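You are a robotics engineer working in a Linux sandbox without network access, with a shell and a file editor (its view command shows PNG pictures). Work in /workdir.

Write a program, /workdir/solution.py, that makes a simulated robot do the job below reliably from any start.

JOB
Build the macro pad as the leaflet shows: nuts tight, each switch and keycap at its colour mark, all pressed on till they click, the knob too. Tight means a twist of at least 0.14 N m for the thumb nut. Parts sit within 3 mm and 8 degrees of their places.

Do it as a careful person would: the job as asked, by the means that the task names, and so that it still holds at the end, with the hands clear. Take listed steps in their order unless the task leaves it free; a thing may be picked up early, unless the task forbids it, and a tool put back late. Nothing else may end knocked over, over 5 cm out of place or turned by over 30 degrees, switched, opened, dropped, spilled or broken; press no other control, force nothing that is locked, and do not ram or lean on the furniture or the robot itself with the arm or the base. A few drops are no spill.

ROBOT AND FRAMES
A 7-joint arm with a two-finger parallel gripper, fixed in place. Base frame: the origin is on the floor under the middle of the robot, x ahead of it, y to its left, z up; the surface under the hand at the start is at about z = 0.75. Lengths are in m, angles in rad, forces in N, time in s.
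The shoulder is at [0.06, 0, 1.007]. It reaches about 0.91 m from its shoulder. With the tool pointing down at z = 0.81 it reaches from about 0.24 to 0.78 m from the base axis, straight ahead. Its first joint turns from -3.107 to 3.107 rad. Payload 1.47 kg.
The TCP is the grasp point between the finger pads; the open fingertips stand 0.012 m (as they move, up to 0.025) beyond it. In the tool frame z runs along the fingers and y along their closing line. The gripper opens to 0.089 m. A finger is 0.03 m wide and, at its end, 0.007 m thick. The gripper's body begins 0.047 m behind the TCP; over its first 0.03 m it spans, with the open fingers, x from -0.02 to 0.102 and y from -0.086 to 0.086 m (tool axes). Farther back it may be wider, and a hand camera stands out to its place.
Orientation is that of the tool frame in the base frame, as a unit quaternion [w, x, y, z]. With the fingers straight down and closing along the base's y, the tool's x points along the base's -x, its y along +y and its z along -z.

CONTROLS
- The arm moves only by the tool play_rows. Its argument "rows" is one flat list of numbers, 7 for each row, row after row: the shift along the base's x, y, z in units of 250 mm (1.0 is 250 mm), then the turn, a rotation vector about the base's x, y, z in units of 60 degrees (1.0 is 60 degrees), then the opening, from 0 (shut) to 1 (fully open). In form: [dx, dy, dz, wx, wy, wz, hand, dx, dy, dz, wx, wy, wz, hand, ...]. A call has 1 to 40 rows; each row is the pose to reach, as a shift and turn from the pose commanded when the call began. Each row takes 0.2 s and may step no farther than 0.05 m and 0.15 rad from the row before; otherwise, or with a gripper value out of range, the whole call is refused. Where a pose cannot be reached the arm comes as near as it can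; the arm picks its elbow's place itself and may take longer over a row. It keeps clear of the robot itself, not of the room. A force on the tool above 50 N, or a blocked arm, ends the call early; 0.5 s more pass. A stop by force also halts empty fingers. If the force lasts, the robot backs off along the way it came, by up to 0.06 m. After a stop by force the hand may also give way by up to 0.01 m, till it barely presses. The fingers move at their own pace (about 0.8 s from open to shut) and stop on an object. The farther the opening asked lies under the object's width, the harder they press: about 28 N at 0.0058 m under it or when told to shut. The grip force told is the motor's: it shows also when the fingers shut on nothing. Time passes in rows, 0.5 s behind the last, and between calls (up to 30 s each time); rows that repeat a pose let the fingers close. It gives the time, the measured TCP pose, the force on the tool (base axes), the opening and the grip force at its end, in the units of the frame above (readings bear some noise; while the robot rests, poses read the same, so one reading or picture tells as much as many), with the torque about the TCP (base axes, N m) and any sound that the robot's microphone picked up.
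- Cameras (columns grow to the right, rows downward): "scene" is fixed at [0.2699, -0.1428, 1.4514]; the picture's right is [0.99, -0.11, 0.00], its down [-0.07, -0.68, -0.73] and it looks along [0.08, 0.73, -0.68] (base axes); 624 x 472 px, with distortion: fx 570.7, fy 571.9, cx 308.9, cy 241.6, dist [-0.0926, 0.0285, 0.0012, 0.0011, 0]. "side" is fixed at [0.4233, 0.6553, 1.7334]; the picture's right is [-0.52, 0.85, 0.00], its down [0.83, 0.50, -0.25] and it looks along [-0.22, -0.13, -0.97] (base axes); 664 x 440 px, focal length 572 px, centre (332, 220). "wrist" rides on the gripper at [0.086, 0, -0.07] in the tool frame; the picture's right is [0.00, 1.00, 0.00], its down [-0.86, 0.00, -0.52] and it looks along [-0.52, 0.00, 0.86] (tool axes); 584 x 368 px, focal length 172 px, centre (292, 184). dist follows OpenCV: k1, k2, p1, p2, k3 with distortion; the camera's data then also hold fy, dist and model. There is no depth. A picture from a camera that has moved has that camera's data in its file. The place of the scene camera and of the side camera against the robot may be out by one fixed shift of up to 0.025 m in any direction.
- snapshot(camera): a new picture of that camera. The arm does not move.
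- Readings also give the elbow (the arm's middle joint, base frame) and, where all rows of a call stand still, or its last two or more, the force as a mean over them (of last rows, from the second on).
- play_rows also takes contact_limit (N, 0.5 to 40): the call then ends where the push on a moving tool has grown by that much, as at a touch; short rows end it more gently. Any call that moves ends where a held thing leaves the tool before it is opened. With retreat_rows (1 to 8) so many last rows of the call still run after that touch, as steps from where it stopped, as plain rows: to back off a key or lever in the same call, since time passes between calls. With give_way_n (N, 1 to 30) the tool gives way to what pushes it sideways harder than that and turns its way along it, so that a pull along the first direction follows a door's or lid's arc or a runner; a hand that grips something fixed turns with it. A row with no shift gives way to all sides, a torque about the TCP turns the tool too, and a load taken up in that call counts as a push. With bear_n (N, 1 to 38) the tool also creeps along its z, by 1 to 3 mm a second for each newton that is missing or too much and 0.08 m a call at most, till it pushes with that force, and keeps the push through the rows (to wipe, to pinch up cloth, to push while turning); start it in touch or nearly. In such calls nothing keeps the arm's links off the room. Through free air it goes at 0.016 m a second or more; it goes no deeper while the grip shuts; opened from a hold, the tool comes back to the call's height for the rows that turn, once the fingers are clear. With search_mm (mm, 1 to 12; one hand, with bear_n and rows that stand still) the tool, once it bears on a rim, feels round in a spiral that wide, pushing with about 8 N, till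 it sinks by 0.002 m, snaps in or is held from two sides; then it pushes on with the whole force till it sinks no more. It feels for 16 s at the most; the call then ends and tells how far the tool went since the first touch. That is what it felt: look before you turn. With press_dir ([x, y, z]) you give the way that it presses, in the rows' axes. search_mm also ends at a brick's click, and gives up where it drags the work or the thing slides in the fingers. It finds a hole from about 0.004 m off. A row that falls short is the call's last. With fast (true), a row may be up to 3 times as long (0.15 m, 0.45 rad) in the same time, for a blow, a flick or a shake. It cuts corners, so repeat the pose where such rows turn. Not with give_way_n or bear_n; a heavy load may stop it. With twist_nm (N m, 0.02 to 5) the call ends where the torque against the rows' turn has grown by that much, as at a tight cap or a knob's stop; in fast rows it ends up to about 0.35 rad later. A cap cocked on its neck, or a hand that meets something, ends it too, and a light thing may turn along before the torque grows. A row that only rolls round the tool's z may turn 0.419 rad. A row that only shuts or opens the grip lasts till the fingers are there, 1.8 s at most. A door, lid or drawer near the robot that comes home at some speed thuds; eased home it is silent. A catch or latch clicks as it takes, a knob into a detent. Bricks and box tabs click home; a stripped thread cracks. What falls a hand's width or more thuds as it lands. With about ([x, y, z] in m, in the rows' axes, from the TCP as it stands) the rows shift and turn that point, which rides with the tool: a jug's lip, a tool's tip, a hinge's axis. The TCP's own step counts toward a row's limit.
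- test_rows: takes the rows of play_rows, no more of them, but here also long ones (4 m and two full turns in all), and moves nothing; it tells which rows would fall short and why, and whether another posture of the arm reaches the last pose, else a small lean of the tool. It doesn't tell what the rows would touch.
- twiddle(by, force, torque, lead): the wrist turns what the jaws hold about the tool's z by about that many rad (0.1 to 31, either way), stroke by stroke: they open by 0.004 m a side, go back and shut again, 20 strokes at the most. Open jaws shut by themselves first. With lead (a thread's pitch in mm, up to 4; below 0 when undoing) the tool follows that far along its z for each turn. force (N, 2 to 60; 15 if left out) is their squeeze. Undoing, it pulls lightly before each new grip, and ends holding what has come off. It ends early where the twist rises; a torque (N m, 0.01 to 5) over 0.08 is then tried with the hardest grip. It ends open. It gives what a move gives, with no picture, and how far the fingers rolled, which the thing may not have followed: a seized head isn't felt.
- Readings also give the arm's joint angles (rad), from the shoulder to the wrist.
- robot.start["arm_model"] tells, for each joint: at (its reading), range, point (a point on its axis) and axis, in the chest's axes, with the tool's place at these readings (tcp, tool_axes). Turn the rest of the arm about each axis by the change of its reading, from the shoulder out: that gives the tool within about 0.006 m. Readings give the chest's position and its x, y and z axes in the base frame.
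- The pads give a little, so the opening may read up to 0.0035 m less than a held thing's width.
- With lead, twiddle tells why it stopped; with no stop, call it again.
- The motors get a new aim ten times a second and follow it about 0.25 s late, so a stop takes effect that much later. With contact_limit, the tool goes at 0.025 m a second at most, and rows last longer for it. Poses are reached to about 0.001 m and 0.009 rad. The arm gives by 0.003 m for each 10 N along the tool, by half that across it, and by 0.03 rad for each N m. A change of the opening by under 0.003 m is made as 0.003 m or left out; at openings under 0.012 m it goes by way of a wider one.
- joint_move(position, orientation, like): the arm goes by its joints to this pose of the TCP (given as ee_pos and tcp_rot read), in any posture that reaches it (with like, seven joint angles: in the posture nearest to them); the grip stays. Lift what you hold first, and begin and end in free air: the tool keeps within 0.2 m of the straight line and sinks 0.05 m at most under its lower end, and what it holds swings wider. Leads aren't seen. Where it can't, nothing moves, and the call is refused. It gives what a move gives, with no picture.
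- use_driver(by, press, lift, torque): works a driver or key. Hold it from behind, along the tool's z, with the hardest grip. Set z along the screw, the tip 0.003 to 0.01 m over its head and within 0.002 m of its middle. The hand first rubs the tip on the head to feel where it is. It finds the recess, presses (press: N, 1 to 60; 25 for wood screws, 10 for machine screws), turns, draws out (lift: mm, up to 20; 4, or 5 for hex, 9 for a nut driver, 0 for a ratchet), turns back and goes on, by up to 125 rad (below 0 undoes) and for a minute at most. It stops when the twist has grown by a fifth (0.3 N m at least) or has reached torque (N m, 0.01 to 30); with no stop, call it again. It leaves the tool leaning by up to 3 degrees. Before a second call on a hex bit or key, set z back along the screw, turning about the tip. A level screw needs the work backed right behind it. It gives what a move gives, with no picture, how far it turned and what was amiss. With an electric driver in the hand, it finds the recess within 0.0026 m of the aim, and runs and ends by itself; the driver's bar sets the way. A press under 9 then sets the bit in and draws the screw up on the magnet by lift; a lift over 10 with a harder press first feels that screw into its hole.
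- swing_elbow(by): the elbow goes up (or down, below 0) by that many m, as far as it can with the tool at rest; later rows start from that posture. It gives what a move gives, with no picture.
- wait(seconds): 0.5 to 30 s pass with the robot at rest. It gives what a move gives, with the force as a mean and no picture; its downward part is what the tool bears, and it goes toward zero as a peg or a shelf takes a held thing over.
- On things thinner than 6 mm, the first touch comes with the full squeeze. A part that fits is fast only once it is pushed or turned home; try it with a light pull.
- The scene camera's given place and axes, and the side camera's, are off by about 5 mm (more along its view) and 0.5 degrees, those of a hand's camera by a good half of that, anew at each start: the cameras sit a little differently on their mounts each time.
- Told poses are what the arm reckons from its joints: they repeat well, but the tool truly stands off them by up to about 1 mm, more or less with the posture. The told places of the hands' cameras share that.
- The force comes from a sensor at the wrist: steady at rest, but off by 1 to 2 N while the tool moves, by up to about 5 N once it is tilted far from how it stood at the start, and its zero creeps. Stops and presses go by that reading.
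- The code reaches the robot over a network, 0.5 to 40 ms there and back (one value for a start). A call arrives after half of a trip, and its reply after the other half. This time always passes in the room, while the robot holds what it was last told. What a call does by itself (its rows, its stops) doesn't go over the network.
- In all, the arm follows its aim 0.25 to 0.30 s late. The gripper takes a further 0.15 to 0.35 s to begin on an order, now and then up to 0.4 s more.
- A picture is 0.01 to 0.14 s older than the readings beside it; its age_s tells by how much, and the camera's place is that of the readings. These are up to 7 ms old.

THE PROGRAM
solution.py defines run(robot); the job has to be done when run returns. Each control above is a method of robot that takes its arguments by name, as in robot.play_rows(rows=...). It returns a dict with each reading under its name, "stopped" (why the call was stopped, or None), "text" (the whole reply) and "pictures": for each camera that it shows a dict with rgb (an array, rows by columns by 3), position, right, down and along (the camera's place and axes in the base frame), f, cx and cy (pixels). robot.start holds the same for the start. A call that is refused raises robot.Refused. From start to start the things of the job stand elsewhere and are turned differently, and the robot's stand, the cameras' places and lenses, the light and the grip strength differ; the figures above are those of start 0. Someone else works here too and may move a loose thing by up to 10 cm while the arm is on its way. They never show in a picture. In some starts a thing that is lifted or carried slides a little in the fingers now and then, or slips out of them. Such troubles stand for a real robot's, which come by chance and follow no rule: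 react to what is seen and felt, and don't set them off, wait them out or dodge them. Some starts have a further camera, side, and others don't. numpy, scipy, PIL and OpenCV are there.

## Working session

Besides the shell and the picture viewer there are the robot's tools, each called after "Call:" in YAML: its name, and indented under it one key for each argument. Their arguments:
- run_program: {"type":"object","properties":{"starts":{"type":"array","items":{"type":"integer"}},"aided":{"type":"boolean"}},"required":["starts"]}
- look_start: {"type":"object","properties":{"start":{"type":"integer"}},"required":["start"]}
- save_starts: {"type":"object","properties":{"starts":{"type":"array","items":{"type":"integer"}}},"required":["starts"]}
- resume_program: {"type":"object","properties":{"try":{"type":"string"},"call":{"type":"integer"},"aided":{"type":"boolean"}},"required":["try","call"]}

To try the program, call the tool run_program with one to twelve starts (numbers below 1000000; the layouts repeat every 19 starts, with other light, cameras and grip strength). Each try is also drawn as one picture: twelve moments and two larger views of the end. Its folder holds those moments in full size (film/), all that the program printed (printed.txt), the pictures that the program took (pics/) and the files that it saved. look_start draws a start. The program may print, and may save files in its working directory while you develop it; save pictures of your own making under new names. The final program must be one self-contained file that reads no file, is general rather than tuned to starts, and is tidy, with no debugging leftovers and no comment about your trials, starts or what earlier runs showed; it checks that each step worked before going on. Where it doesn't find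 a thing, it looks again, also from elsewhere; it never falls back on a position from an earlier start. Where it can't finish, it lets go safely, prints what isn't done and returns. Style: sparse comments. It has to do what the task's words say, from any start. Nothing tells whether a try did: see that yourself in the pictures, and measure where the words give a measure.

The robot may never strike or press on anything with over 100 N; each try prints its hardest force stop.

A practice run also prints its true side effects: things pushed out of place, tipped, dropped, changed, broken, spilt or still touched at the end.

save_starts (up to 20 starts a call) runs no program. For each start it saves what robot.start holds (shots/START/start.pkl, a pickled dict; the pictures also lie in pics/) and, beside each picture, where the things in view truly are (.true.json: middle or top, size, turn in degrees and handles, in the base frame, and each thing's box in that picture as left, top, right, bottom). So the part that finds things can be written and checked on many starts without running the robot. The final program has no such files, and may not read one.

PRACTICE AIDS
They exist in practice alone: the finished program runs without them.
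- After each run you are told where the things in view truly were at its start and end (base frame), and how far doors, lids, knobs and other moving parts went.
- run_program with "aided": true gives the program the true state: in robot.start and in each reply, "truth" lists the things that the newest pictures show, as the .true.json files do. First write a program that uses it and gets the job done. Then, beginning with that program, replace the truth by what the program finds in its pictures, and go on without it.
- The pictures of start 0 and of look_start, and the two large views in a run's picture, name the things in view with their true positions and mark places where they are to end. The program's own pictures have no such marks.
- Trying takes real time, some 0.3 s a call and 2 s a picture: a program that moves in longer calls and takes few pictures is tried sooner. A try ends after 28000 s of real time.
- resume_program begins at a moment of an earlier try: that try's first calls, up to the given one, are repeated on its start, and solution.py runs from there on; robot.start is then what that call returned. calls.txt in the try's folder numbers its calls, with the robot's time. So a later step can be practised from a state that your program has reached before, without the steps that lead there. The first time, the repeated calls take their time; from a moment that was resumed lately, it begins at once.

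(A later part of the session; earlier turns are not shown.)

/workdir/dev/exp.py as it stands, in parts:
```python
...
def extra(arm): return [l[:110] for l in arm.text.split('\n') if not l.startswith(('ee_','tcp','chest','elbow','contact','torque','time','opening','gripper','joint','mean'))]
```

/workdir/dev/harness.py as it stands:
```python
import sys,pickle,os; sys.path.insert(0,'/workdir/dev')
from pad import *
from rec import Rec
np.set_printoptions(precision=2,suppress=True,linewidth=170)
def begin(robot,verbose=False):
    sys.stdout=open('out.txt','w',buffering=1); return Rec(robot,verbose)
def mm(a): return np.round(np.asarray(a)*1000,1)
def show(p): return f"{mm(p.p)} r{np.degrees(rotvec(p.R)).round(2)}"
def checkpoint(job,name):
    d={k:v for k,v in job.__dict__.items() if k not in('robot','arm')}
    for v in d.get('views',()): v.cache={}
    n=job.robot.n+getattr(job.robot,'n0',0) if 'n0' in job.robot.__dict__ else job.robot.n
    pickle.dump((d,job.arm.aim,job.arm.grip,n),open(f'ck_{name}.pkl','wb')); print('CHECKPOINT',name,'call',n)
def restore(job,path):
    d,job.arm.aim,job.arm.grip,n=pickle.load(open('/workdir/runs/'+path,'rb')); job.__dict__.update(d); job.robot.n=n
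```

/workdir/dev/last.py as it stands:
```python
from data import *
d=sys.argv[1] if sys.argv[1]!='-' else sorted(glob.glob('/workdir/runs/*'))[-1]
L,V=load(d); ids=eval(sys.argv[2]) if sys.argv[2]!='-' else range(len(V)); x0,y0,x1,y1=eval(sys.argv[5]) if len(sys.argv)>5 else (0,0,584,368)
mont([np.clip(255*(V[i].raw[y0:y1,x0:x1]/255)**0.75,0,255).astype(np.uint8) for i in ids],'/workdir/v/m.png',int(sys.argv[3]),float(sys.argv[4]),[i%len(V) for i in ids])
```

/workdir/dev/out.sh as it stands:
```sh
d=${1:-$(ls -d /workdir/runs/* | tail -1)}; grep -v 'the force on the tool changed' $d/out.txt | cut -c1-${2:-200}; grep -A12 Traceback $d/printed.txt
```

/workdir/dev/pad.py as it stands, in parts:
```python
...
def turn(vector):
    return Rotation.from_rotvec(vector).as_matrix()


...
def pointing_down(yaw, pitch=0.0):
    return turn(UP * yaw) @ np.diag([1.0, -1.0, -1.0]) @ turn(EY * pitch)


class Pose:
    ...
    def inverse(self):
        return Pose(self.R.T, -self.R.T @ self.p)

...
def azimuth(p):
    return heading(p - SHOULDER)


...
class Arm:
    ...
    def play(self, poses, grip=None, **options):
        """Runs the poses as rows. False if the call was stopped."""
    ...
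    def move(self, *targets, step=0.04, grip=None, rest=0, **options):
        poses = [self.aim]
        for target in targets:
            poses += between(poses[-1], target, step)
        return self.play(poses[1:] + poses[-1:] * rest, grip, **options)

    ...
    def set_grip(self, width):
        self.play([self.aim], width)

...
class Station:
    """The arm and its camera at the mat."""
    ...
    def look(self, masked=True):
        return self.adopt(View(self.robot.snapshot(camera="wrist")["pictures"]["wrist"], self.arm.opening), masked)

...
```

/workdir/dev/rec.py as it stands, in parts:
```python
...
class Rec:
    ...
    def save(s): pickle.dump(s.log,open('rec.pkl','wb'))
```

Call:
resume_program:
  try: "015_start31"
  call: 179

```text
start 31: the program ran to its end; ended at 341 s after 14 calls; force stops 0; side effects: macro pcb is still touched; picture: runs/017_start31/film.png
truly, at the start (base frame, m): circuit board middle [0.269, 0.614, 0.773], turned -45.0 degrees; spacer frame middle [0.151, 0.52, 0.766], turned 142.0 degrees; switch plate middle [0.216, 0.569, 0.765], turned -45.0 degrees; thumb nut middle [0.583, 0.299, 0.761], turned 148.0 degrees; thumb nut middle [0.677, 0.298, 0.76], turned 150.0 degrees; red key switch middle [0.429, 0.32, 0.764], turned -132.0 degrees; orange key switch middle [0.336, 0.442, 0.764], turned -45.0 degrees; yellow key switch middle [0.513, 0.265, 0.764], turned -45.0 degrees; green key switch middle [0.373, 0.455, 0.764], turned 52.0 degrees; blue key switch middle [0.501, 0.298, 0.764], turned 65.0 degrees; purple key switch middle [0.372, 0.375, 0.764], turned 125.0 degrees; red keycap middle [0.322, 0.357, 0.761], turned -45.0 degrees; orange keycap middle [0.438, 0.241, 0.761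], turned 100.0 degrees; yellow keycap middle [0.302, 0.302, 0.761], turned 3.0 degrees; green keycap middle [0.481, 0.218, 0.761], turned -139.0 degrees; blue keycap middle [0.243, 0.396, 0.761], turned 168.0 degrees
truly, at the end (base frame, m): circuit board middle [0.458, 0.446, 0.779], turned -45.0 degrees; spacer frame middle [0.459, 0.445, 0.773], turned -45.0 degrees; switch plate middle [0.46, 0.445, 0.776], turned -45.0 degrees; thumb nut middle [0.537, 0.38, 0.783], turned -30.0 degrees; thumb nut middle [0.677, 0.298, 0.76], turned 148.0 degrees; red key switch middle [0.429, 0.32, 0.764], turned -132.0 degrees; orange key switch middle [0.336, 0.442, 0.764], turned -45.0 degrees; yellow key switch middle [0.513, 0.265, 0.764], turned -45.0 degrees; green key switch middle [0.373, 0.455, 0.764], turned 52.0 degrees; blue key switch middle [0.501, 0.298, 0.764], turned 65.0 degrees; purple key switch middle [0.372, 0.375, 0.764], turned 125.0 degrees; red keycap middle [0.322, 0.357, 0.761], turned -45.0 degrees; orange keycap middle [0.438, 0.241, 0.761], turned 100.0 degrees; yellow keycap middle [0.302, 0.302, 0.761], turned 3.0 degrees; green keycap middle [0.481, 0.218, 0.761], turned -139.0 degrees; blue keycap middle [0.243, 0.396, 0.761], turned 168.0 degrees
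```

```bash
cd /workdir; sh dev/out.sh "" 200 | grep -v '^  #'
```

```text
start [ 0.1  0.1 -9.8] -5 [0.2 0.3 0. ] [-0.05  0.   -0.04] 0.0219 25.6 ['stopped in row 6: the torque grew by the amount asked; the commanded pose is now the measured one']
lim 0.1 [ 0.1  0.1 -9.9] -19 [0.1 0.1 0.1] [ 0.    0.02 -0.05] 0.0219 26.2 ['stopped in row 6: the torque grew by the amount asked; the commanded pose is now the measured one']
lim 0.12 [ 0.   0.1 -9.9] -22 [0.1 0.4 0.3] [-0.05  0.06 -0.06] 0.0219 25.5 ['stopped in row 3: the torque grew by the amount asked; the commanded pose is now the measured one']
lim 0.15 [ 0.   0.1 -9.9] -33 [0.1 0.3 0. ] [-0.02  0.04 -0.07] 0.0219 25.2 ['stopped in row 6: the torque grew by the amount asked; the commanded pose is now the measured one']
lim 0.15 [-0.   0.1 -9.9] -36 [0.2 0.6 0.1] [ 0.01  0.09 -0.06] 0.0219 25.8 ['stopped in row 3: the torque grew by the amount asked; the commanded pose is now the measured one']
lim 0.2 [ -0.    0.3 -10. ] -93 [0.2 0.2 0.2] [-0.07  0.03  0.1 ] 0.0219 26.0 []
lim 0.2 [  0.1   0.5 -10.1] -150 [0.  0.3 0.1] [-0.05 -0.01  0.08] 0.0219 26.1 []
lim 0.25 [  0.3   0.5 -10.3] 153 [ 0.  -0.3 -0.4] [-0.01  0.    0.09] 0.0219 25.2 []
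regrip [-0.3 -0.1 -9.9] 48 [-0.2  0.   0.8] [0.03 0.03 0.  ] 0.0216 26.1 []
lim 0.3 [ -0.7   0.4 -10.1] -9 [ 0.3  0.3 -0.4] [-0.07  0.04  0.11] 0.0216 25.7 []
lim 0.4 [ -0.3   0.9 -10.2] -66 [-0.3  0.3 -0.1] [-0.05 -0.01  0.17] 0.0216 25.8 []
open [ -1.3   0.9 -10.2] -67 [ 1.6 -0.8  0.2] [-0.1  -0.06  0.01] 0.03 0.0 []
```

```bash
cd /workdir; cat > solution.py <<'E'
import sys; sys.path.insert(0,'/workdir/dev')
from exp import *
def run(robot):
    robot=begin(robot); job=Station(robot); arm=job.arm; restore(job,'013_start31/ck_f.pkl'); robot.n=179; arm.aim=arm.pose; arm.grip=0
    try:
        mouth,held,base=job.mouth,job.held,job.base
        def st(t):
            p=mouth.inverse()@arm.pose@held; print(t,mm(p.p),round(np.degrees(p.yaw)),arm.force,arm.torque,arm.opening,arm.squeeze,extra(arm))
        st('start'); c=arm.pose.p+0.002*UP; tot=0
        for j in range(4):
            arm.set_grip(0.026); arm.move(Pose(pointing_down(azimuth(c)+2.5),c)); st('back'); arm.set_grip(0); st('regrip'); job.look()
            for i in range(8):
                a=arm.aim; arm.play([Pose(turn(-UP*0.1*k)@a.R,a.p) for k in range(1,7)]); tot+=0.6; st(f'{np.degrees(tot):.0f}')
            if arm.torque[2]>0.3: break
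        arm.set_grip(0.026); st('open'); job.look()
    finally: robot.save()
E
```

```text
(no output)
```

Call:
resume_program:
  try: "015_start31"
  call: 179

```text
start 31: the program ran to its end; ended at 394 s after 53 calls; force stops 0; side effects: none; picture: runs/018_start31/film.png
truly, at the start (base frame, m): circuit board middle [0.269, 0.614, 0.773], turned -45.0 degrees; spacer frame middle [0.151, 0.52, 0.766], turned 142.0 degrees; switch plate middle [0.216, 0.569, 0.765], turned -45.0 degrees; thumb nut middle [0.583, 0.299, 0.761], turned 148.0 degrees; thumb nut middle [0.677, 0.298, 0.76], turned 150.0 degrees; red key switch middle [0.429, 0.32, 0.764], turned -132.0 degrees; orange key switch middle [0.336, 0.442, 0.764], turned -45.0 degrees; yellow key switch middle [0.513, 0.265, 0.764], turned -45.0 degrees; green key switch middle [0.373, 0.455, 0.764], turned 52.0 degrees; blue key switch middle [0.501, 0.298, 0.764], turned 65.0 degrees; purple key switch middle [0.372, 0.375, 0.764], turned 125.0 degrees; red keycap middle [0.322, 0.357, 0.761], turned -45.0 degrees; orange keycap middle [0.438, 0.241, 0.761], turned 100.0 degrees; yellow keycap middle [0.302, 0.302, 0.761], turned 3.0 degrees; green keycap middle [0.481, 0.218, 0.761], turned -139.0 degrees; blue keycap middle [0.243, 0.396, 0.761], turned 168.0 degrees
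truly, at the end (base frame, m): circuit board middle [0.459, 0.446, 0.779], turned -45.0 degrees; spacer frame middle [0.46, 0.446, 0.774], turned -45.0 degrees; switch plate middle [0.46, 0.445, 0.777], turned -45.0 degrees; thumb nut middle [0.537, 0.38, 0.783], turned 111.0 degrees; thumb nut middle [0.677, 0.298, 0.76], turned 149.0 degrees; red key switch middle [0.429, 0.32, 0.764], turned -132.0 degrees; orange key switch middle [0.336, 0.442, 0.764], turned -45.0 degrees; yellow key switch middle [0.513, 0.265, 0.764], turned -45.0 degrees; green key switch middle [0.373, 0.455, 0.764], turned 52.0 degrees; blue key switch middle [0.501, 0.298, 0.764], turned 65.0 degrees; purple key switch middle [0.372, 0.375, 0.764], turned 125.0 degrees; red keycap middle [0.322, 0.357, 0.761], turned -45.0 degrees; orange keycap middle [0.438, 0.241, 0.761], turned 100.0 degrees; yellow keycap middle [0.302, 0.302, 0.761], turned 3.0 degrees; green keycap middle [0.481, 0.218, 0.761], turned -139.0 degrees; blue keycap middle [0.243, 0.396, 0.761], turned 168.0 degrees
```

```bash
cd /workdir; sh dev/out.sh "" 200 | grep -v '^  #'; cd dev; python3 last.py - - 5 2.6 232,160,352,280
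```

```text
start [ 0.1  0.1 -9.8] -5 [0.2 0.3 0. ] [-0.05  0.   -0.04] 0.0219 25.6 ['stopped in row 6: the torque grew by the amount asked; the commanded pose is now the measured one']
back [-0.1 -0.  -8.2] 47 [0.2 0.2 0.2] [-0.03  0.03  0.  ] 0.0259 0.1 []
regrip [ 0.1 -0.1 -8.3] 47 [0.3 0.9 0.1] [-0.01  0.03  0.  ] 0.0216 26.2 []
34 [-0.  -0.  -8.4] 13 [0.5 0.2 0.2] [ 0.    0.04 -0.02] 0.0216 25.9 []
69 [-0.1  0.2 -8.6] -22 [ 0.7  0.1 -3. ] [0.03 0.04 0.02] 0.0216 26.1 []
103 [-0.   0.4 -8.7] -56 [ 0.   0.1 -3.2] [ 0.01 -0.04  0.01] 0.0216 25.7 []
138 [ 0.   0.8 -8.8] -90 [ 0.1  0.4 -3.6] [0.   0.02 0.03] 0.0216 25.7 []
172 [ 0.4  0.8 -8.5] -124 [ 0.5  0.  -3.3] [-0.01  0.06  0.17] 0.0216 25.8 []
206 [-0.   0.7 -7.5] -159 [ 0.2 -0.6 -0.4] [-0.11  0.07  0.25] 0.0216 25.8 []
241 [ 0.4  0.6 -7.4] 167 [-1.1 -0.5  2. ] [-0.06  0.    0.12] 0.0216 26.1 []
275 [ 0.5  0.3 -7.8] 132 [ 0.6 -0.2  0. ] [-0.06  0.07  0.18] 0.0219 25.9 []
back [-0.2  0.3 -7.8] 47 [0.5 0.3 0. ] [-0.05  0.09  0.  ] 0.0259 0.2 []
regrip [ 0.1  0.3 -8. ] 47 [-0.1 -0.4  0.4] [-0.04  0.06  0.02] 0.0216 26.1 []
309 [-0.2  0.3 -8.2] 13 [-0.1  0.1 -0.1] [-0.02  0.1   0.13] 0.0219 25.9 []
344 [ 0.1  0.3 -8.2] -22 [ 0.3 -0.1 -0.3] [0.01 0.04 0.17] 0.0219 26.6 []
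378 [-0.1  0.5 -8.3] -56 [0.3 0.6 0. ] [-0.04  0.08  0.07] 0.0219 26.0 []
413 [ 0.1  0.5 -8.4] -90 [-0.4  0.4  0. ] [-0.09 -0.01  0.05] 0.0216 26.2 []
447 [ 0.3  1.  -8.4] -125 [-1.   0.2  0.2] [-0.03  0.04  0.13] 0.0213 25.3 []
481 [-0.3  0.6 -8.4] -159 [-0.3 -0.3  0.3] [-0.05  0.07  0.21] 0.0216 25.8 []
516 [ 0.7  0.8 -8.4] 167 [-0.7 -0.2 -0.1] [-0.04  0.04  0.25] 0.0216 25.9 []
550 [ 0.7  0.4 -8.4] 132 [-0.1 -0.2  0. ] [-0.07  0.    0.18] 0.0219 25.9 []
back [ 0.4  0.5 -8.1] 47 [0.1 0.5 0.2] [-0.06  0.03  0.  ] 0.0259 0.0 []
regrip [ 0.2  0.4 -8.1] 47 [-0.9 -1.   1. ] [-0.12  0.    0.02] 0.0216 26.0 []
584 [-0.3  0.4 -8.2] 13 [0.  0.4 0. ] [-0.05  0.01  0.15] 0.0219 25.9 []
619 [ 0.2  0.3 -8.3] -21 [-0.3  0.6 -0.2] [-0.06 -0.01  0.14] 0.0219 25.8 []
653 [ 0.   0.4 -8.4] -56 [0.  0.4 0. ] [-0.08  0.05  0.12] 0.0219 26.4 []
688 [ 0.   0.4 -8.4] -91 [ 0.3  0.3 -0.4] [0.   0.01 0.04] 0.0216 25.9 []
722 [ 0.1  1.  -7.7] -125 [-0.5  0.3 -0.5] [-0.09  0.04  0.1 ] 0.0216 26.1 []
756 [-0.6  0.3 -7.4] -159 [ 0.9 -2.1 -0.4] [-0.1   0.08  0.17] 0.0213 26.3 []
791 [ 0.7  0.7 -7.3] 167 [-2.2 -1.7 -0.1] [-0.06  0.03  0.24] 0.0216 25.5 []
825 [ 0.8  0.3 -7.4] 132 [-0.6 -0.7  0.2] [0.01 0.17 0.11] 0.0219 25.9 []
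back [-0.1 -0.3 -8.5] 47 [ 0.4  0.2 -0.2] [-0.03  0.08  0.  ] 0.0259 0.1 []
regrip [-0.1  0.3 -8.2] 47 [ 0.  -0.6  0.3] [ 0.02  0.04 -0.01] 0.0216 26.1 []
859 [-0.5  0.3 -8.5] 13 [-1.1 -2.4  0.7] [-0.08 -0.01  0.21] 0.0219 26.1 []
894 [ 0.1  0.3 -8.4] -21 [ 0.5 -0.6 -0.1] [-0.05  0.05  0.17] 0.0219 26.2 []
928 [ 0.   0.2 -8.4] -56 [ 0.1 -0.6  0.4] [-0.01 -0.01  0.12] 0.0219 25.9 []
963 [-0.1  0.1 -8.4] -91 [ 0.9  1.  -0.4] [ 0.01  0.05 -0.02] 0.0216 26.2 []
997 [ 0.   0.7 -7.6] -125 [-0.4  0.6 -0.1] [-0.07  0.03  0.04] 0.0216 26.3 []
1031 [-0.7  0.4 -7.3] -159 [ 1.4 -1.9  1.1] [-0.12  0.08  0.12] 0.0213 26.1 []
1066 [ 1.1  0.4 -7.6] 167 [-2.   1.7  0.3] [-0.02 -0.01  0.14] 0.0216 26.3 []
1100 [ 0.2  0.8 -7.9] 133 [-2.8 -0.7  0. ] [-0.03  0.13  0.23] 0.0216 25.7 []
open [-0.1  0.2 -8.2] 132 [ 0.3  0.5 -0.3] [-0.07  0.05  0.  ] 0.0259 0.1 []
```

View /workdir/v/m.png

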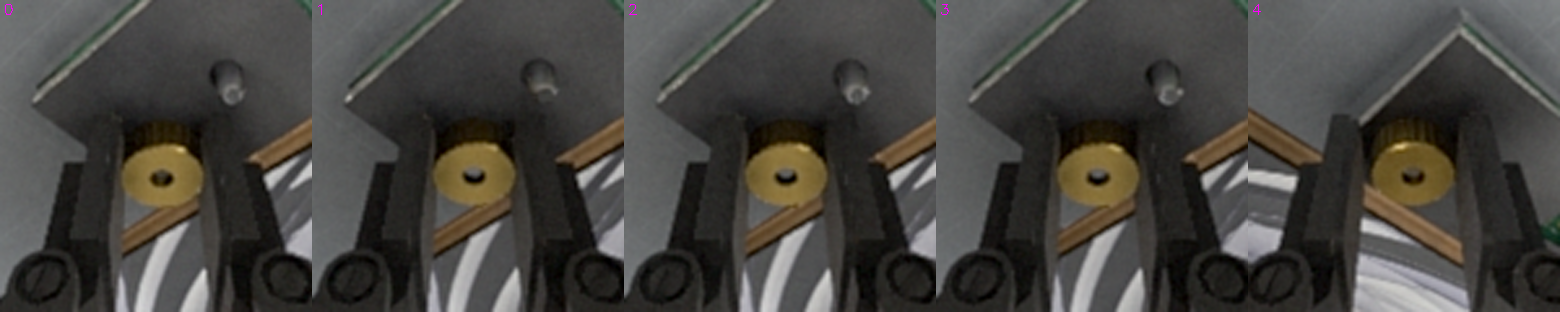

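```bash
cd /workdir; ls; wc -l src/*.py dev/*.py; cat src/a_geom.py src/b_view.py
```

```text
dev
pics
runs
shots
solution.py
src
start0
v
    78 src/a_geom.py
   135 src/b_view.py
   214 src/c_fit.py
    67 src/d_calib.py
   277 src/e_parts.py
   121 src/f_arm.py
    59 src/g_eyes.py
    27 dev/arm0.py
    67 dev/ba0.py
     3 dev/build.py
    41 dev/data.py
    32 dev/dimfit.py
    66 dev/exp.py
    15 dev/harness.py
     4 dev/last.py
    19 dev/mont.py
   951 dev/pad.py
    23 dev/rec.py
     4 dev/t1.py
    14 dev/t2.py
     4 dev/t3.py
    13 dev/t4.py
    30 dev/t5.py
    15 dev/t6.py
    12 dev/t7.py
     6 dev/t8.py
    21 dev/t_all.py
    10 dev/t_cal.py
    50 dev/t_fing.py
    30 dev/t_ref.py
    14 dev/t_small.py
    26 dev/vw.py
  2448 total
"""Builds the macro pad: three layers on the base, two nuts, six switches, six keycaps, the knob."""
import cv2
import numpy as np
from scipy.optimize import least_squares
from scipy.spatial.transform import Rotation

MM = 0.001
EX, EY, UP = np.eye(3)


# ---------------------------------------------------------------- geometry

def turn(vector):
    return Rotation.from_rotvec(vector).as_matrix()


def rotvec(R):
    return Rotation.from_matrix(R).as_rotvec()


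def unit(v):
    return v / np.maximum(np.linalg.norm(v, axis=-1, keepdims=True), 1e-12)


def wrap(angle, period=2 * np.pi):
    return (angle + period / 2) % period - period / 2


def heading(v):
    return float(np.arctan2(v[1], v[0]))


def level(angle):
    return np.array([np.cos(angle), np.sin(angle), 0.0])


def swing(a, b):
    """The least turn that takes direction a to direction b."""
    axis = np.cross(a, b)
    return turn(unit(axis) * np.arctan2(np.linalg.norm(axis), a @ b))


def pointing_down(yaw, pitch=0.0):
    return turn(UP * yaw) @ np.diag([1.0, -1.0, -1.0]) @ turn(EY * pitch)


class Pose:
    def __init__(self, R, p):
        self.R, self.p = np.array(R, float), np.array(p, float)

    @staticmethod
    def flat(x, y, z, yaw):
        return Pose(turn(UP * yaw), (x, y, z))

    def __matmul__(self, other):
        return Pose(self.R @ other.R, self.at(other.p))

    def inverse(self):
        return Pose(self.R.T, -self.R.T @ self.p)

    def at(self, points):
        return np.asarray(points) @ self.R.T + self.p

    def local(self, points):
        return (np.asarray(points) - self.p) @ self.R

    def shifted(self, by):
        return Pose(self.R, self.p + by)

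    @property
    def yaw(self):
        return heading(self.R[:, 0])

    @property
    def tilt(self):
        return float(np.arccos(np.clip(self.R[2, 2], -1, 1)))


# ---------------------------------------------------------------- pictures

CAMERA_IN_TOOL = Pose([[0, -0.8556, -0.5176], [1, 0, 0], [0, -0.5176, 0.8556]], (0.0863, 0, -0.0691))
FINGER_HALF, FINGER_THICK = 15 * MM, 7 * MM


def tip_depth(opening):
    """How far the fingertips stand beyond the TCP; they swing on an arc."""
    return float(np.sqrt(0.053 ** 2 - (opening / 2 - 0.0095) ** 2) - 0.0277)


def box_corners(xs, ys, zs):
    return np.array([(x, y, z) for x in xs for y in ys for z in zs], float)


def lookup(image, uv):
    flat = np.ascontiguousarray(uv, np.float32).reshape(-1, 2)
    n = len(flat)
    grid = np.zeros((-(-n // 512) * 512, 2), np.float32)
    grid[:n] = flat
    out = cv2.remap(image, grid.reshape(-1, 512, 2), None, cv2.INTER_LINEAR)
    return out.reshape(len(grid), -1)[:n].reshape(uv.shape[:-1] + image.shape[2:])


class View:
    """A picture with its camera. `free` marks the pixels that the gripper doesn't hide."""

    def __init__(self, picture, opening=None):
        self.raw = np.asarray(picture["rgb"], np.float32)
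        u, _, vt = np.linalg.svd(np.array([picture["right"], picture["down"], picture["along"]], float).T)
        self.told = self.camera = Pose(u @ vt, picture["position"])
        self.tool = self.told @ CAMERA_IN_TOOL.inverse()
        self.f = np.array([picture["f"], picture.get("fy", picture["f"])])
        self.centre = np.array([picture["cx"], picture["cy"]]) - 0.5
        self.k = np.asarray(picture.get("dist", [0, 0]), float)[:2]
        self.opening = opening
        self.rgb = self.raw
        self.free = np.ones(self.raw.shape[:2], np.float32)
        self.free[:2] = self.free[-2:] = self.free[:, :2] = self.free[:, -2:] = 0
        self.cache = {}

    def project(self, points):
        d = self.camera.local(points)
        xy = d[..., :2] / np.maximum(d[..., 2:], 1e-3)
        if self.k.any():
            r2 = np.minimum((xy ** 2).sum(-1, keepdims=True), 1.5)
            xy = xy * (1 + self.k[0] * r2 + self.k[1] * r2 ** 2)
        return np.where(d[..., 2:] > 0.01, xy * self.f + self.centre, -999.0)

    def rays(self, uv):
        xy = (np.asarray(uv) - self.centre) / self.f
        return unit(np.concatenate([xy, np.ones_like(xy[..., :1])], -1) @ self.camera.R.T)

    def on_plane(self, uv, z):
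        d = self.rays(uv)
        return self.camera.p + d * ((z - self.camera.p[2]) / d[..., 2:])

    def hide(self, points, margin=2):
        uv = self.project(points)
        hull = cv2.convexHull(np.round(uv[uv[:, 0] != -999]).astype(np.int32))
        if hull is not None:
            cv2.fillConvexPoly(self.free, hull, 0)
            if margin:
                cv2.polylines(self.free, [hull], True, 0, 2 * margin + 1)

    def hide_gripper(self, margin=3):
        half, tip = self.opening / 2, tip_depth(self.opening)
        self.free[318:] = 0
        for s in (-1, 1):
            pad = box_corners((-0.015, 0.015), (s * half, s * (half + 0.007)), (tip - 0.04, tip))
            heel = box_corners((-0.013, 0.013), (s * half, s * (half + 0.013)), (tip - 0.055, tip - 0.017))
            link = np.r_[box_corners((-0.017, 0.017), (s * (half + 0.002), s * (half + 0.02)), (tip - 0.037,)),
                         box_corners((-0.017, 0.017), (s * 0.012, s * (half * 0.7 + 0.052)), (-0.047,))]
            for solid in (pad, heel, link):
                self.hide(self.tool.at(solid), margin)

    def from_above(self, points):
        uv = self.project(points)
        return lookup(self.rgb, uv), lookup(self.free, uv) > 0.99


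def plane_grid(frame, xs, ys, step):
    gx, gy = np.meshgrid(np.arange(xs[0], xs[1], step), np.arange(ys[0], ys[1], step))
    return frame.at(np.dstack([gx, gy, np.zeros_like(gx)]))


def ramp(value, low, high):
    return np.clip((value - low) / (high - low), 0, 1)


def hue_sat(rgb):
    hsv = cv2.cvtColor(np.ascontiguousarray(rgb, np.float32), cv2.COLOR_RGB2HSV)
    return hsv[..., 0], hsv[..., 1], hsv[..., 2]


def bar_kernel(size, length, width, yaw, step, centre=(0, 0)):
    axis = (np.arange(size) - size // 2) * step
    gx, gy = np.meshgrid(axis, axis)
    a, b = gx * np.cos(yaw) + gy * np.sin(yaw), gy * np.cos(yaw) - gx * np.sin(yaw)
    inside = ramp(length / 2 - abs(a - centre[0]), -step / 2, step / 2) * ramp(width / 2 - abs(b - centre[1]), -step / 2, step / 2)
    return inside.astype(np.float32)


def correlate(image, kernel):
    return cv2.filter2D(np.asarray(image, np.float32), -1, kernel, borderType=cv2.BORDER_CONSTANT)


MAT_SIZE = (0.659, 0.259, 0.006)


def find_mat(views, z):
    """The grey mat on the wooden desk, roughly. Its frame has y pointing away from the robot."""
    step = 0.008
    grid = plane_grid(Pose.flat(0, 0, z, 0), (-1.1, 1.1), (-1.1, 1.1), step)
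    grey, wood = np.zeros((2,) + grid.shape[:2], np.float32)
    for view in views:
        rgb, seen = view.from_above(grid)
        hue, sat, value = hue_sat(rgb)
        light = value / np.median(view.rgb.max(2))
        wood += seen * ramp(sat, 0.35, 0.5) * (abs(hue - 26) < 14) * ramp(light, 0.4, 0.8)
        grey += seen * ramp(sat, 0.27, 0.15) * ramp(light, 0.35, 0.55) * ramp(value, 215, 185)
    reach = np.linalg.norm(grid[..., :2], axis=2)
    best = (-np.inf, None)
    for yaw in np.radians(np.arange(0, 180, 2.5)):
        inner = bar_kernel(111, *MAT_SIZE[:2], yaw, step)
        ring = bar_kernel(111, MAT_SIZE[0] + 0.12, MAT_SIZE[1] + 0.04, yaw, step) - inner
        score = correlate(grey - wood, inner / inner.sum()) + 0.6 * correlate(wood - grey, ring / ring.sum())
        score[(reach < 0.25) | (reach > 0.8)] = -np.inf
        spot = np.unravel_index(score.argmax(), score.shape)
        if score[spot] > best[0]:
            away = np.cross(UP, level(yaw)) @ grid[spot] > 0
            best = (score[spot], Pose.flat(*grid[spot], yaw if away else yaw - np.pi))
    return best[1], float(best[0])
```

```bash
cd /workdir; cat src/c_fit.py src/d_calib.py
```

```text
# ---------------------------------------------------------------- fitting edge models to pictures

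class Shape:
    """Points along a solid's edges, with the edge direction and the two faces that meet there.
    Outline points weigh 1, creases `crease`; `rim` marks the outline of the coloured body."""

    FIELDS = ("points", "along", "face_a", "face_b", "length", "crease", "rim")

    def __init__(self, rows):
        self.rows = rows
        for name, column in zip(self.FIELDS, zip(*rows)):
            setattr(self, name, np.array(column, np.float32))
        self.depth_a = (self.points * self.face_a).sum(1)
        self.depth_b = (self.points * self.face_b).sum(1)

    def __add__(self, other):
        return Shape(self.rows + other.rows)

    def lowered(self, by):
        return Shape([(row[0] - by * UP, *row[1:]) for row in self.rows])

    def seen(self, view, R, p):
        """For a batch of poses: pixel, image normal and weight of each point, and whether it is outline."""
        R, p = np.asarray(R, np.float32), np.asarray(p, np.float32)
        offset = p - view.camera.p.astype(np.float32)
        eye = -np.einsum("hji,hj->hi", R, offset)
        a, b = eye @ self.face_a.T > self.depth_a, eye @ self.face_b.T > self.depth_b
        camera = view.camera.R.astype(np.float32)
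        into = (camera.T @ R).transpose(1, 0, 2)
        X = into @ self.points.T + (offset @ camera).T[..., None]
        T = into @ self.along.T
        depth = np.maximum(X[2], 0.01)
        x, y = X[0] / depth, X[1] / depth
        tx, ty = T[0] - x * T[2], T[1] - y * T[2]
        size = np.sqrt(tx * tx + ty * ty) + 1e-6
        uv = np.stack([x, y], -1) * np.float32(view.f[0]) + view.centre.astype(np.float32)
        outline = a ^ b
        weight = (outline + (a & b) * self.crease) * self.length * np.minimum(size, 1) * (X[2] > 0.02)
        return uv, np.stack([ty / size, -tx / size], -1), weight, outline


def edge_rows(start, end, face_a, face_b, spacing, crease, rim):
    length = np.linalg.norm(end - start)
    n = max(1, round(length / spacing))
    return [(start + (end - start) * (i + 0.5) / n, (end - start) / length, face_a, face_b, length / n / MM, crease, rim) for i in range(n)]


def rect(x, y, z, at=(0, 0)):
    return (np.array([(-x, -y, 2 * z), (x, -y, 2 * z), (x, y, 2 * z), (-x, y, 2 * z)]) / 2 + (*at, 0)) * MM


def circle(diameter, z, at=(0, 0), sides=20):
    return np.array([level(2 * np.pi * i / sides) * diameter / 2 + (*at, z) for i in range(sides)]) * MM


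def cross(length, width, z):
    arm = np.array([(length, -width, 2 * z), (length, width, 2 * z), (width, width, 2 * z)]) / 2 * MM
    return np.concatenate([arm @ turn(UP * np.pi / 2 * i).T for i in range(4)])


def loft(rings, spacing, crease=0.0, rim=0.0, hole=False, foot=True):
    """A solid (or a hole) through level rings, from the bottom up."""
    spacing, k, rows = spacing * MM, len(rings[0]), []
    walls = [unit(np.cross(np.roll(low, -1, 0) - low, high - low)) * (-1 if hole else 1) for low, high in zip(rings, rings[1:])]
    faces = [np.tile(-UP, (k, 1))] + walls + [np.tile(UP, (k, 1))]
    for j, ring in enumerate(rings):
        for i in range(k):
            if j or foot:
                rows += edge_rows(ring[i], ring[(i + 1) % k], faces[j][i], faces[j + 1][i], spacing, crease, rim)
            if j and not hole and rings[j][0, 2] - rings[j - 1][0, 2] > 2.5 * MM:
                rows += edge_rows(rings[j - 1][i], ring[i], faces[j][i - 1], faces[j][i], spacing, crease * (k == 4) / 2, rim)
    return Shape(rows)


def decal(ring, spacing, face=UP):
    return Shape([row for a, b in zip(ring, np.roll(ring, -1, 0)) for row in edge_rows(a, b, face, 0 * face, spacing * MM, 0, 0)])


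CHANNELS = np.array([(0.33, 0.34, 0.33), (0.6, -0.6, 0), (0.35, 0.35, -0.7)], np.float32)
FAINT = 0.02


def gradients(view, blur):
    if ("gradients", blur) not in view.cache:
        image = cv2.GaussianBlur(view.rgb @ CHANNELS.T, (0, 0), blur)
        light = cv2.GaussianBlur(image[..., 0], (0, 0), 5)[..., None] + 30
        gx, gy = (cv2.Sobel(image, -1, *order, ksize=1, scale=0.5) for order in ((1, 0), (0, 1)))
        view.cache["gradients", blur] = gx, gy, light
    return view.cache["gradients", blur]


def edge_field(view, blur):
    """Edge direction (as a double angle), its length rising to 1 with the contrast."""
    if ("field", blur) not in view.cache:
        gx, gy, light = gradients(view, max(0.7, blur * 0.6))
        tensor = np.dstack([(gx * gx).sum(2), (gy * gy).sum(2), (gx * gy).sum(2)]) / light ** 2
        xx, yy, xy = cv2.GaussianBlur(tensor, (0, 0), blur * 0.7).transpose(2, 0, 1)
        power = xx + yy
        peak = cv2.dilate(power, np.ones((2 * int(blur + 1) + 1,) * 2))
        view.cache["field", blur] = np.dstack([xx - yy, 2 * xy]) / (np.sqrt(power * peak) + (FAINT / blur) ** 2)[..., None]
    return view.cache["field", blur]


def agreement(shape, views, R, p, blur=1.0, colour=None):
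    """How well each pose of a batch explains the pictures: about 0 for chance, near 1 for a fit."""
    total, weights, wanted = np.zeros((3, len(p)))
    tint, rims = np.zeros((2, len(p)))
    for view in views:
        uv, normal, weight, outline = shape.seen(view, R, p)
        wanted += weight.sum(1)
        weight = weight * lookup(view.free, uv)
        field = lookup(edge_field(view, blur), uv)
        nx, ny = normal[..., 0], normal[..., 1]
        total += (weight * (field[..., 0] * (nx * nx - ny * ny) + field[..., 1] * 2 * nx * ny)).sum(1)
        weights += weight.sum(1)
        if colour:
            outward = uv - view.project(p)[:, None].astype(np.float32)
            step = normal * (np.sign((outward * normal).sum(-1)) * (1.2 + 0.6 * blur))[..., None]
            share, rim = colour_share(view, colour), weight * outline * shape.rim
            tint += (rim * (lookup(share, uv - step) - lookup(share, uv + step))).sum(1)
            rims += rim.sum(1)
    cover = np.minimum(1, weights / np.maximum(0.3 * wanted, 1e-6))
    edges = total / np.maximum(weights, 1e-6)
    return cover * ((edges + tint / np.maximum(rims, 1e-6)) / 2 if colour else edges)


def score(shape, views, pose, colour=None):
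    return float(agreement(shape, views, pose.R[None], pose.p[None], colour=colour)[0])


def evolve(shape, views, R, p, spread, colour=None, allowed=None, axes=np.eye(3), rounds=8, keep=24, brood=10):
    """Random search from the given poses. `spread` is the first step along and about `axes`."""
    rng = np.random.default_rng(0)
    for i in range(rounds + 1):
        blur = 2.0 if i < rounds / 2 else 1.0
        scores = np.concatenate([agreement(shape, views, R[j:j + 500], p[j:j + 500], blur, colour) for j in range(0, len(p), 500)])
        if allowed:
            scores = scores - allowed(R, p)
        best = np.argsort(-scores)[:keep if i < rounds - 2 else keep // 3]
        if i == rounds:
            return [Pose(R[j], p[j]) for j in best]
        R, p = np.repeat(R[best], brood, 0), np.repeat(p[best], brood, 0)
        steps = rng.normal(size=(len(p), 6)) * spread * 0.8 ** i * rng.uniform(0.2, 1, (len(p), 1))
        steps[::brood] = 0
        R, p = turn(steps[:, 3:] @ axes.T) @ R, p + steps[:, :3] @ axes.T


def edge_offsets(shape, view, pose, reach):
    """For each visible model point: where it is, its image normal, how far off the picture's edge lies, and a weight."""
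    uv, normal, weight, _ = (a[0] for a in shape.seen(view, pose.R[None], pose.p[None]))
    use = (weight > 0) & (lookup(view.free, uv + 2 * normal) > 0.99) & (lookup(view.free, uv - 2 * normal) > 0.99)
    if use.sum() < 3:
        return np.zeros((0, 3)), np.zeros((0, 2)), np.zeros(0), np.zeros(0)
    uv, normal, weight = uv[use], normal[use], weight[use]
    offsets = np.arange(-reach - 0.5, reach + 0.6, 0.5, dtype=np.float32)
    gx, gy, light = gradients(view, 0.6)
    slope = 0
    for aside in (-1, 0, 1):
        at = (uv + aside * normal[:, ::-1] * (1, -1))[:, None] + offsets[:, None] * normal[:, None]
        at = at.astype(np.float32)
        slope = slope + sum(cv2.remap(g, at, None, cv2.INTER_CUBIC) * normal[:, i, None, None] for i, g in enumerate((gx, gy))) / 3
    strength = np.linalg.norm(slope, axis=2) / lookup(light, uv)
    mid = strength[:, 1:-1]
    peaks = mid * (mid >= strength[:, :-2]) * (mid >= strength[:, 2:]) * np.exp(-0.5 * (offsets[1:-1] / reach) ** 2)
    i, k = np.arange(len(uv)), peaks.argmax(1) + 1
    left, top, right = strength[i, k - 1], strength[i, k], strength[i, k + 1]
    offset = offsets[k] + 0.25 * (left - right) / np.minimum(left - 2 * top + right, -1e-6)
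    weight = weight * (peaks.max(1) > 0) * top ** 2 / (top ** 2 + (1.5 * FAINT) ** 2)
    return pose.at(shape.points[use]), normal, np.clip(offset, -reach - 1, reach + 1), weight


def refine(shape, views, pose, freedom, axes=np.eye(3), reaches=(3, 2, 2, 1.5, 1.5)):
    """Least-squares fit to the edges. `freedom` is the prior spread along and about `axes`."""
    freedom, moved = np.asarray(freedom, float), np.zeros(6)
    for reach in reaches:
        rows, targets, weights = [], [], []
        for view in views:
            X, normal, offset, weight = edge_offsets(shape, view, pose, reach)
            flows = [np.broadcast_to(a, X.shape) for a in axes.T] + [np.cross(a, X - pose.p) for a in axes.T]
            here = view.project(X)
            rows.append(np.array([((view.project(X + 1e-5 * f) - here) * normal).sum(1) / 1e-5 for f in flows]).T * freedom)
            targets.append(offset)
            weights.append(weight)
        J, y, w = np.concatenate(rows), np.concatenate(targets), np.concatenate(weights)
        step = np.zeros(6)
        for width in (reach, reach / 2, reach / 3):
            robust = w / (1 + ((y - J @ step) / width) ** 2) ** 2
            step = np.linalg.solve((J.T * robust) @ J + np.eye(6), (J.T * robust) @ y - moved)
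        moved += step
        step = step * freedom
        pose = Pose(turn(axes @ step[3:]) @ pose.R, pose.p + axes @ step[:3])
    return pose


FREE = np.array([0.01, 0.01, 0.01, 0.3, 0.3, 0.3])
FLAT = FREE * (1, 1, 0, 0, 0, 1)

COLOURS = ("red", "orange", "yellow", "green", "blue", "purple")
# hue, its tolerance, and the saturation at which a pixel begins to count and counts fully
TINTS = {"red": (3, 11, 0.2, 0.45), "orange": (24, 7, 0.48, 0.66), "yellow": (47, 9, 0.25, 0.5), "green": (127, 22, 0.12, 0.3),
         "blue": (220, 20, 0.17, 0.38), "purple": (273, 22, 0.15, 0.33), "brass": (40, 8, 0.4, 0.62), "board": (143, 18, 0.12, 0.3)}


def colour_share(view, colour):
    if colour not in view.cache:
        if "hsv" not in view.cache:
            view.cache["hsv"] = hue_sat(cv2.GaussianBlur(view.rgb, (0, 0), 0.6))
        hue, sat, value = view.cache["hsv"]
        centre, width, low, high = TINTS[colour]
        share = ramp(abs(wrap(hue - centre, 360)), width * 1.2, width * 0.5) * ramp(sat, low, high) * ramp(value, 15, 30)
        view.cache[colour] = share.astype(np.float32)
    return view.cache[colour]


# ---------------------------------------------------------------- the hand camera's true mount

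def finger_shape(opening):
    half, tip, rows = opening / 2, tip_depth(opening), []
    lines = (((15.8, 3, -1), (15.8, 6, -1)), ((15.8, 7, -3), (15.8, 7, -15)), ((11, 0.2, 0), (-11, 0.2, 0)), ((-14.3, 0.2, -5), (-14.4, 0.2, -29)))
    for s in (-1, 1):
        for line in lines:
            ends = [np.array([x * MM, s * (half + y * MM), tip + z * MM]) for x, y, z in line]
            rows += edge_rows(*ends, EX, 0 * EX, 0.7 * MM, 0, 0)
    return Shape(rows)


def tracks(views, frame):
    """Pairs of pixels that show the same spot of the desk in two pictures."""
    step, pairs = 0.001, []
    xs, ys = (-0.5, 0.5), (-0.2, 0.3)
    grid = plane_grid(frame, xs, ys, step)
    flats = []
    for view in views:
        rgb, seen = view.from_above(grid)
        seen &= np.linalg.norm(grid[..., :2] - view.camera.p[:2], axis=2) < 0.27
        grey = np.log(rgb.mean(2) + 20)
        detail = np.clip(128 + 250 * (grey - cv2.GaussianBlur(grey, (0, 0), 4)), 0, 255).astype(np.uint8)
        flats.append((detail, cv2.erode(seen.astype(np.uint8), np.ones((21, 21)))))
    for i, (a, a_seen) in enumerate(flats):
        for j, (b, b_seen) in enumerate(flats[:i]):
            corners = cv2.goodFeaturesToTrack(a, 150, 0.03, 7, mask=a_seen & b_seen, blockSize=7)
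            if corners is None:
                continue
            there, ok, error = cv2.calcOpticalFlowPyrLK(a, b, corners, None, winSize=(15, 15), maxLevel=2)
            back = cv2.calcOpticalFlowPyrLK(b, a, there, None, winSize=(15, 15), maxLevel=2)[0]
            good = (ok[:, 0] > 0) & (error[:, 0] < 14) & (np.linalg.norm(back - corners, axis=2)[:, 0] < 0.3)
            good &= np.linalg.norm(there - corners, axis=2)[:, 0] < 14
            spots = [frame.at(np.c_[uv[good, 0] * step + (xs[0], ys[0]), np.zeros(good.sum())]) for uv in (corners, there)]
            pairs.append((i, j, views[i].project(spots[0]), views[j].project(spots[1])))
    return pairs


def calibrate(views, finger_views, frame):
    """The camera's true pose in its told frame: the turn from desk texture, the shift mostly from the fingers."""
    pairs = tracks(views, frame)
    mount = Pose(np.eye(3), np.zeros(3))
    for reach in (0, 10, 6, 3, 2, 1.5):
        marks = []
        for view in finger_views if reach else ():
            view.camera = view.told @ mount
            X, normal, offset, weight = edge_offsets(finger_shape(view.opening), view, view.tool, reach)
            marks.append((view, X, normal, (view.project(X) * normal).sum(1) + offset, np.sqrt(weight)))

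        def misfit(x):
            trial = Pose(turn(x[3:]), x[:3])
            for view in list(views) + list(finger_views):
                view.camera = view.told @ trial
            out = [x / (0.02, 0.02, 0.02, 0.04, 0.04, 0.04) * (1 if reach else (50, 50, 50, 1, 1, 1))]
            for i, j, a, b in pairs:
                a, b, base = views[i].rays(a), views[j].rays(b), views[j].camera.p - views[i].camera.p
                lever = np.sqrt((np.cross(base, a) ** 2).sum(1) + (np.cross(base, b) ** 2).sum(1))
                out.append(np.cross(a, b) @ base / lever * views[i].f[0])
            for view, X, normal, wanted, weight in marks:
                out.append(((view.project(X) * normal).sum(1) - wanted) * weight / 2)
            return np.concatenate(out)

        x = least_squares(misfit, np.r_[mount.p, rotvec(mount.R)], loss="cauchy", f_scale=max(0.25, reach / 5), x_scale=0.001).x
        mount = Pose(turn(x[3:]), x[:3])
    return mount
```

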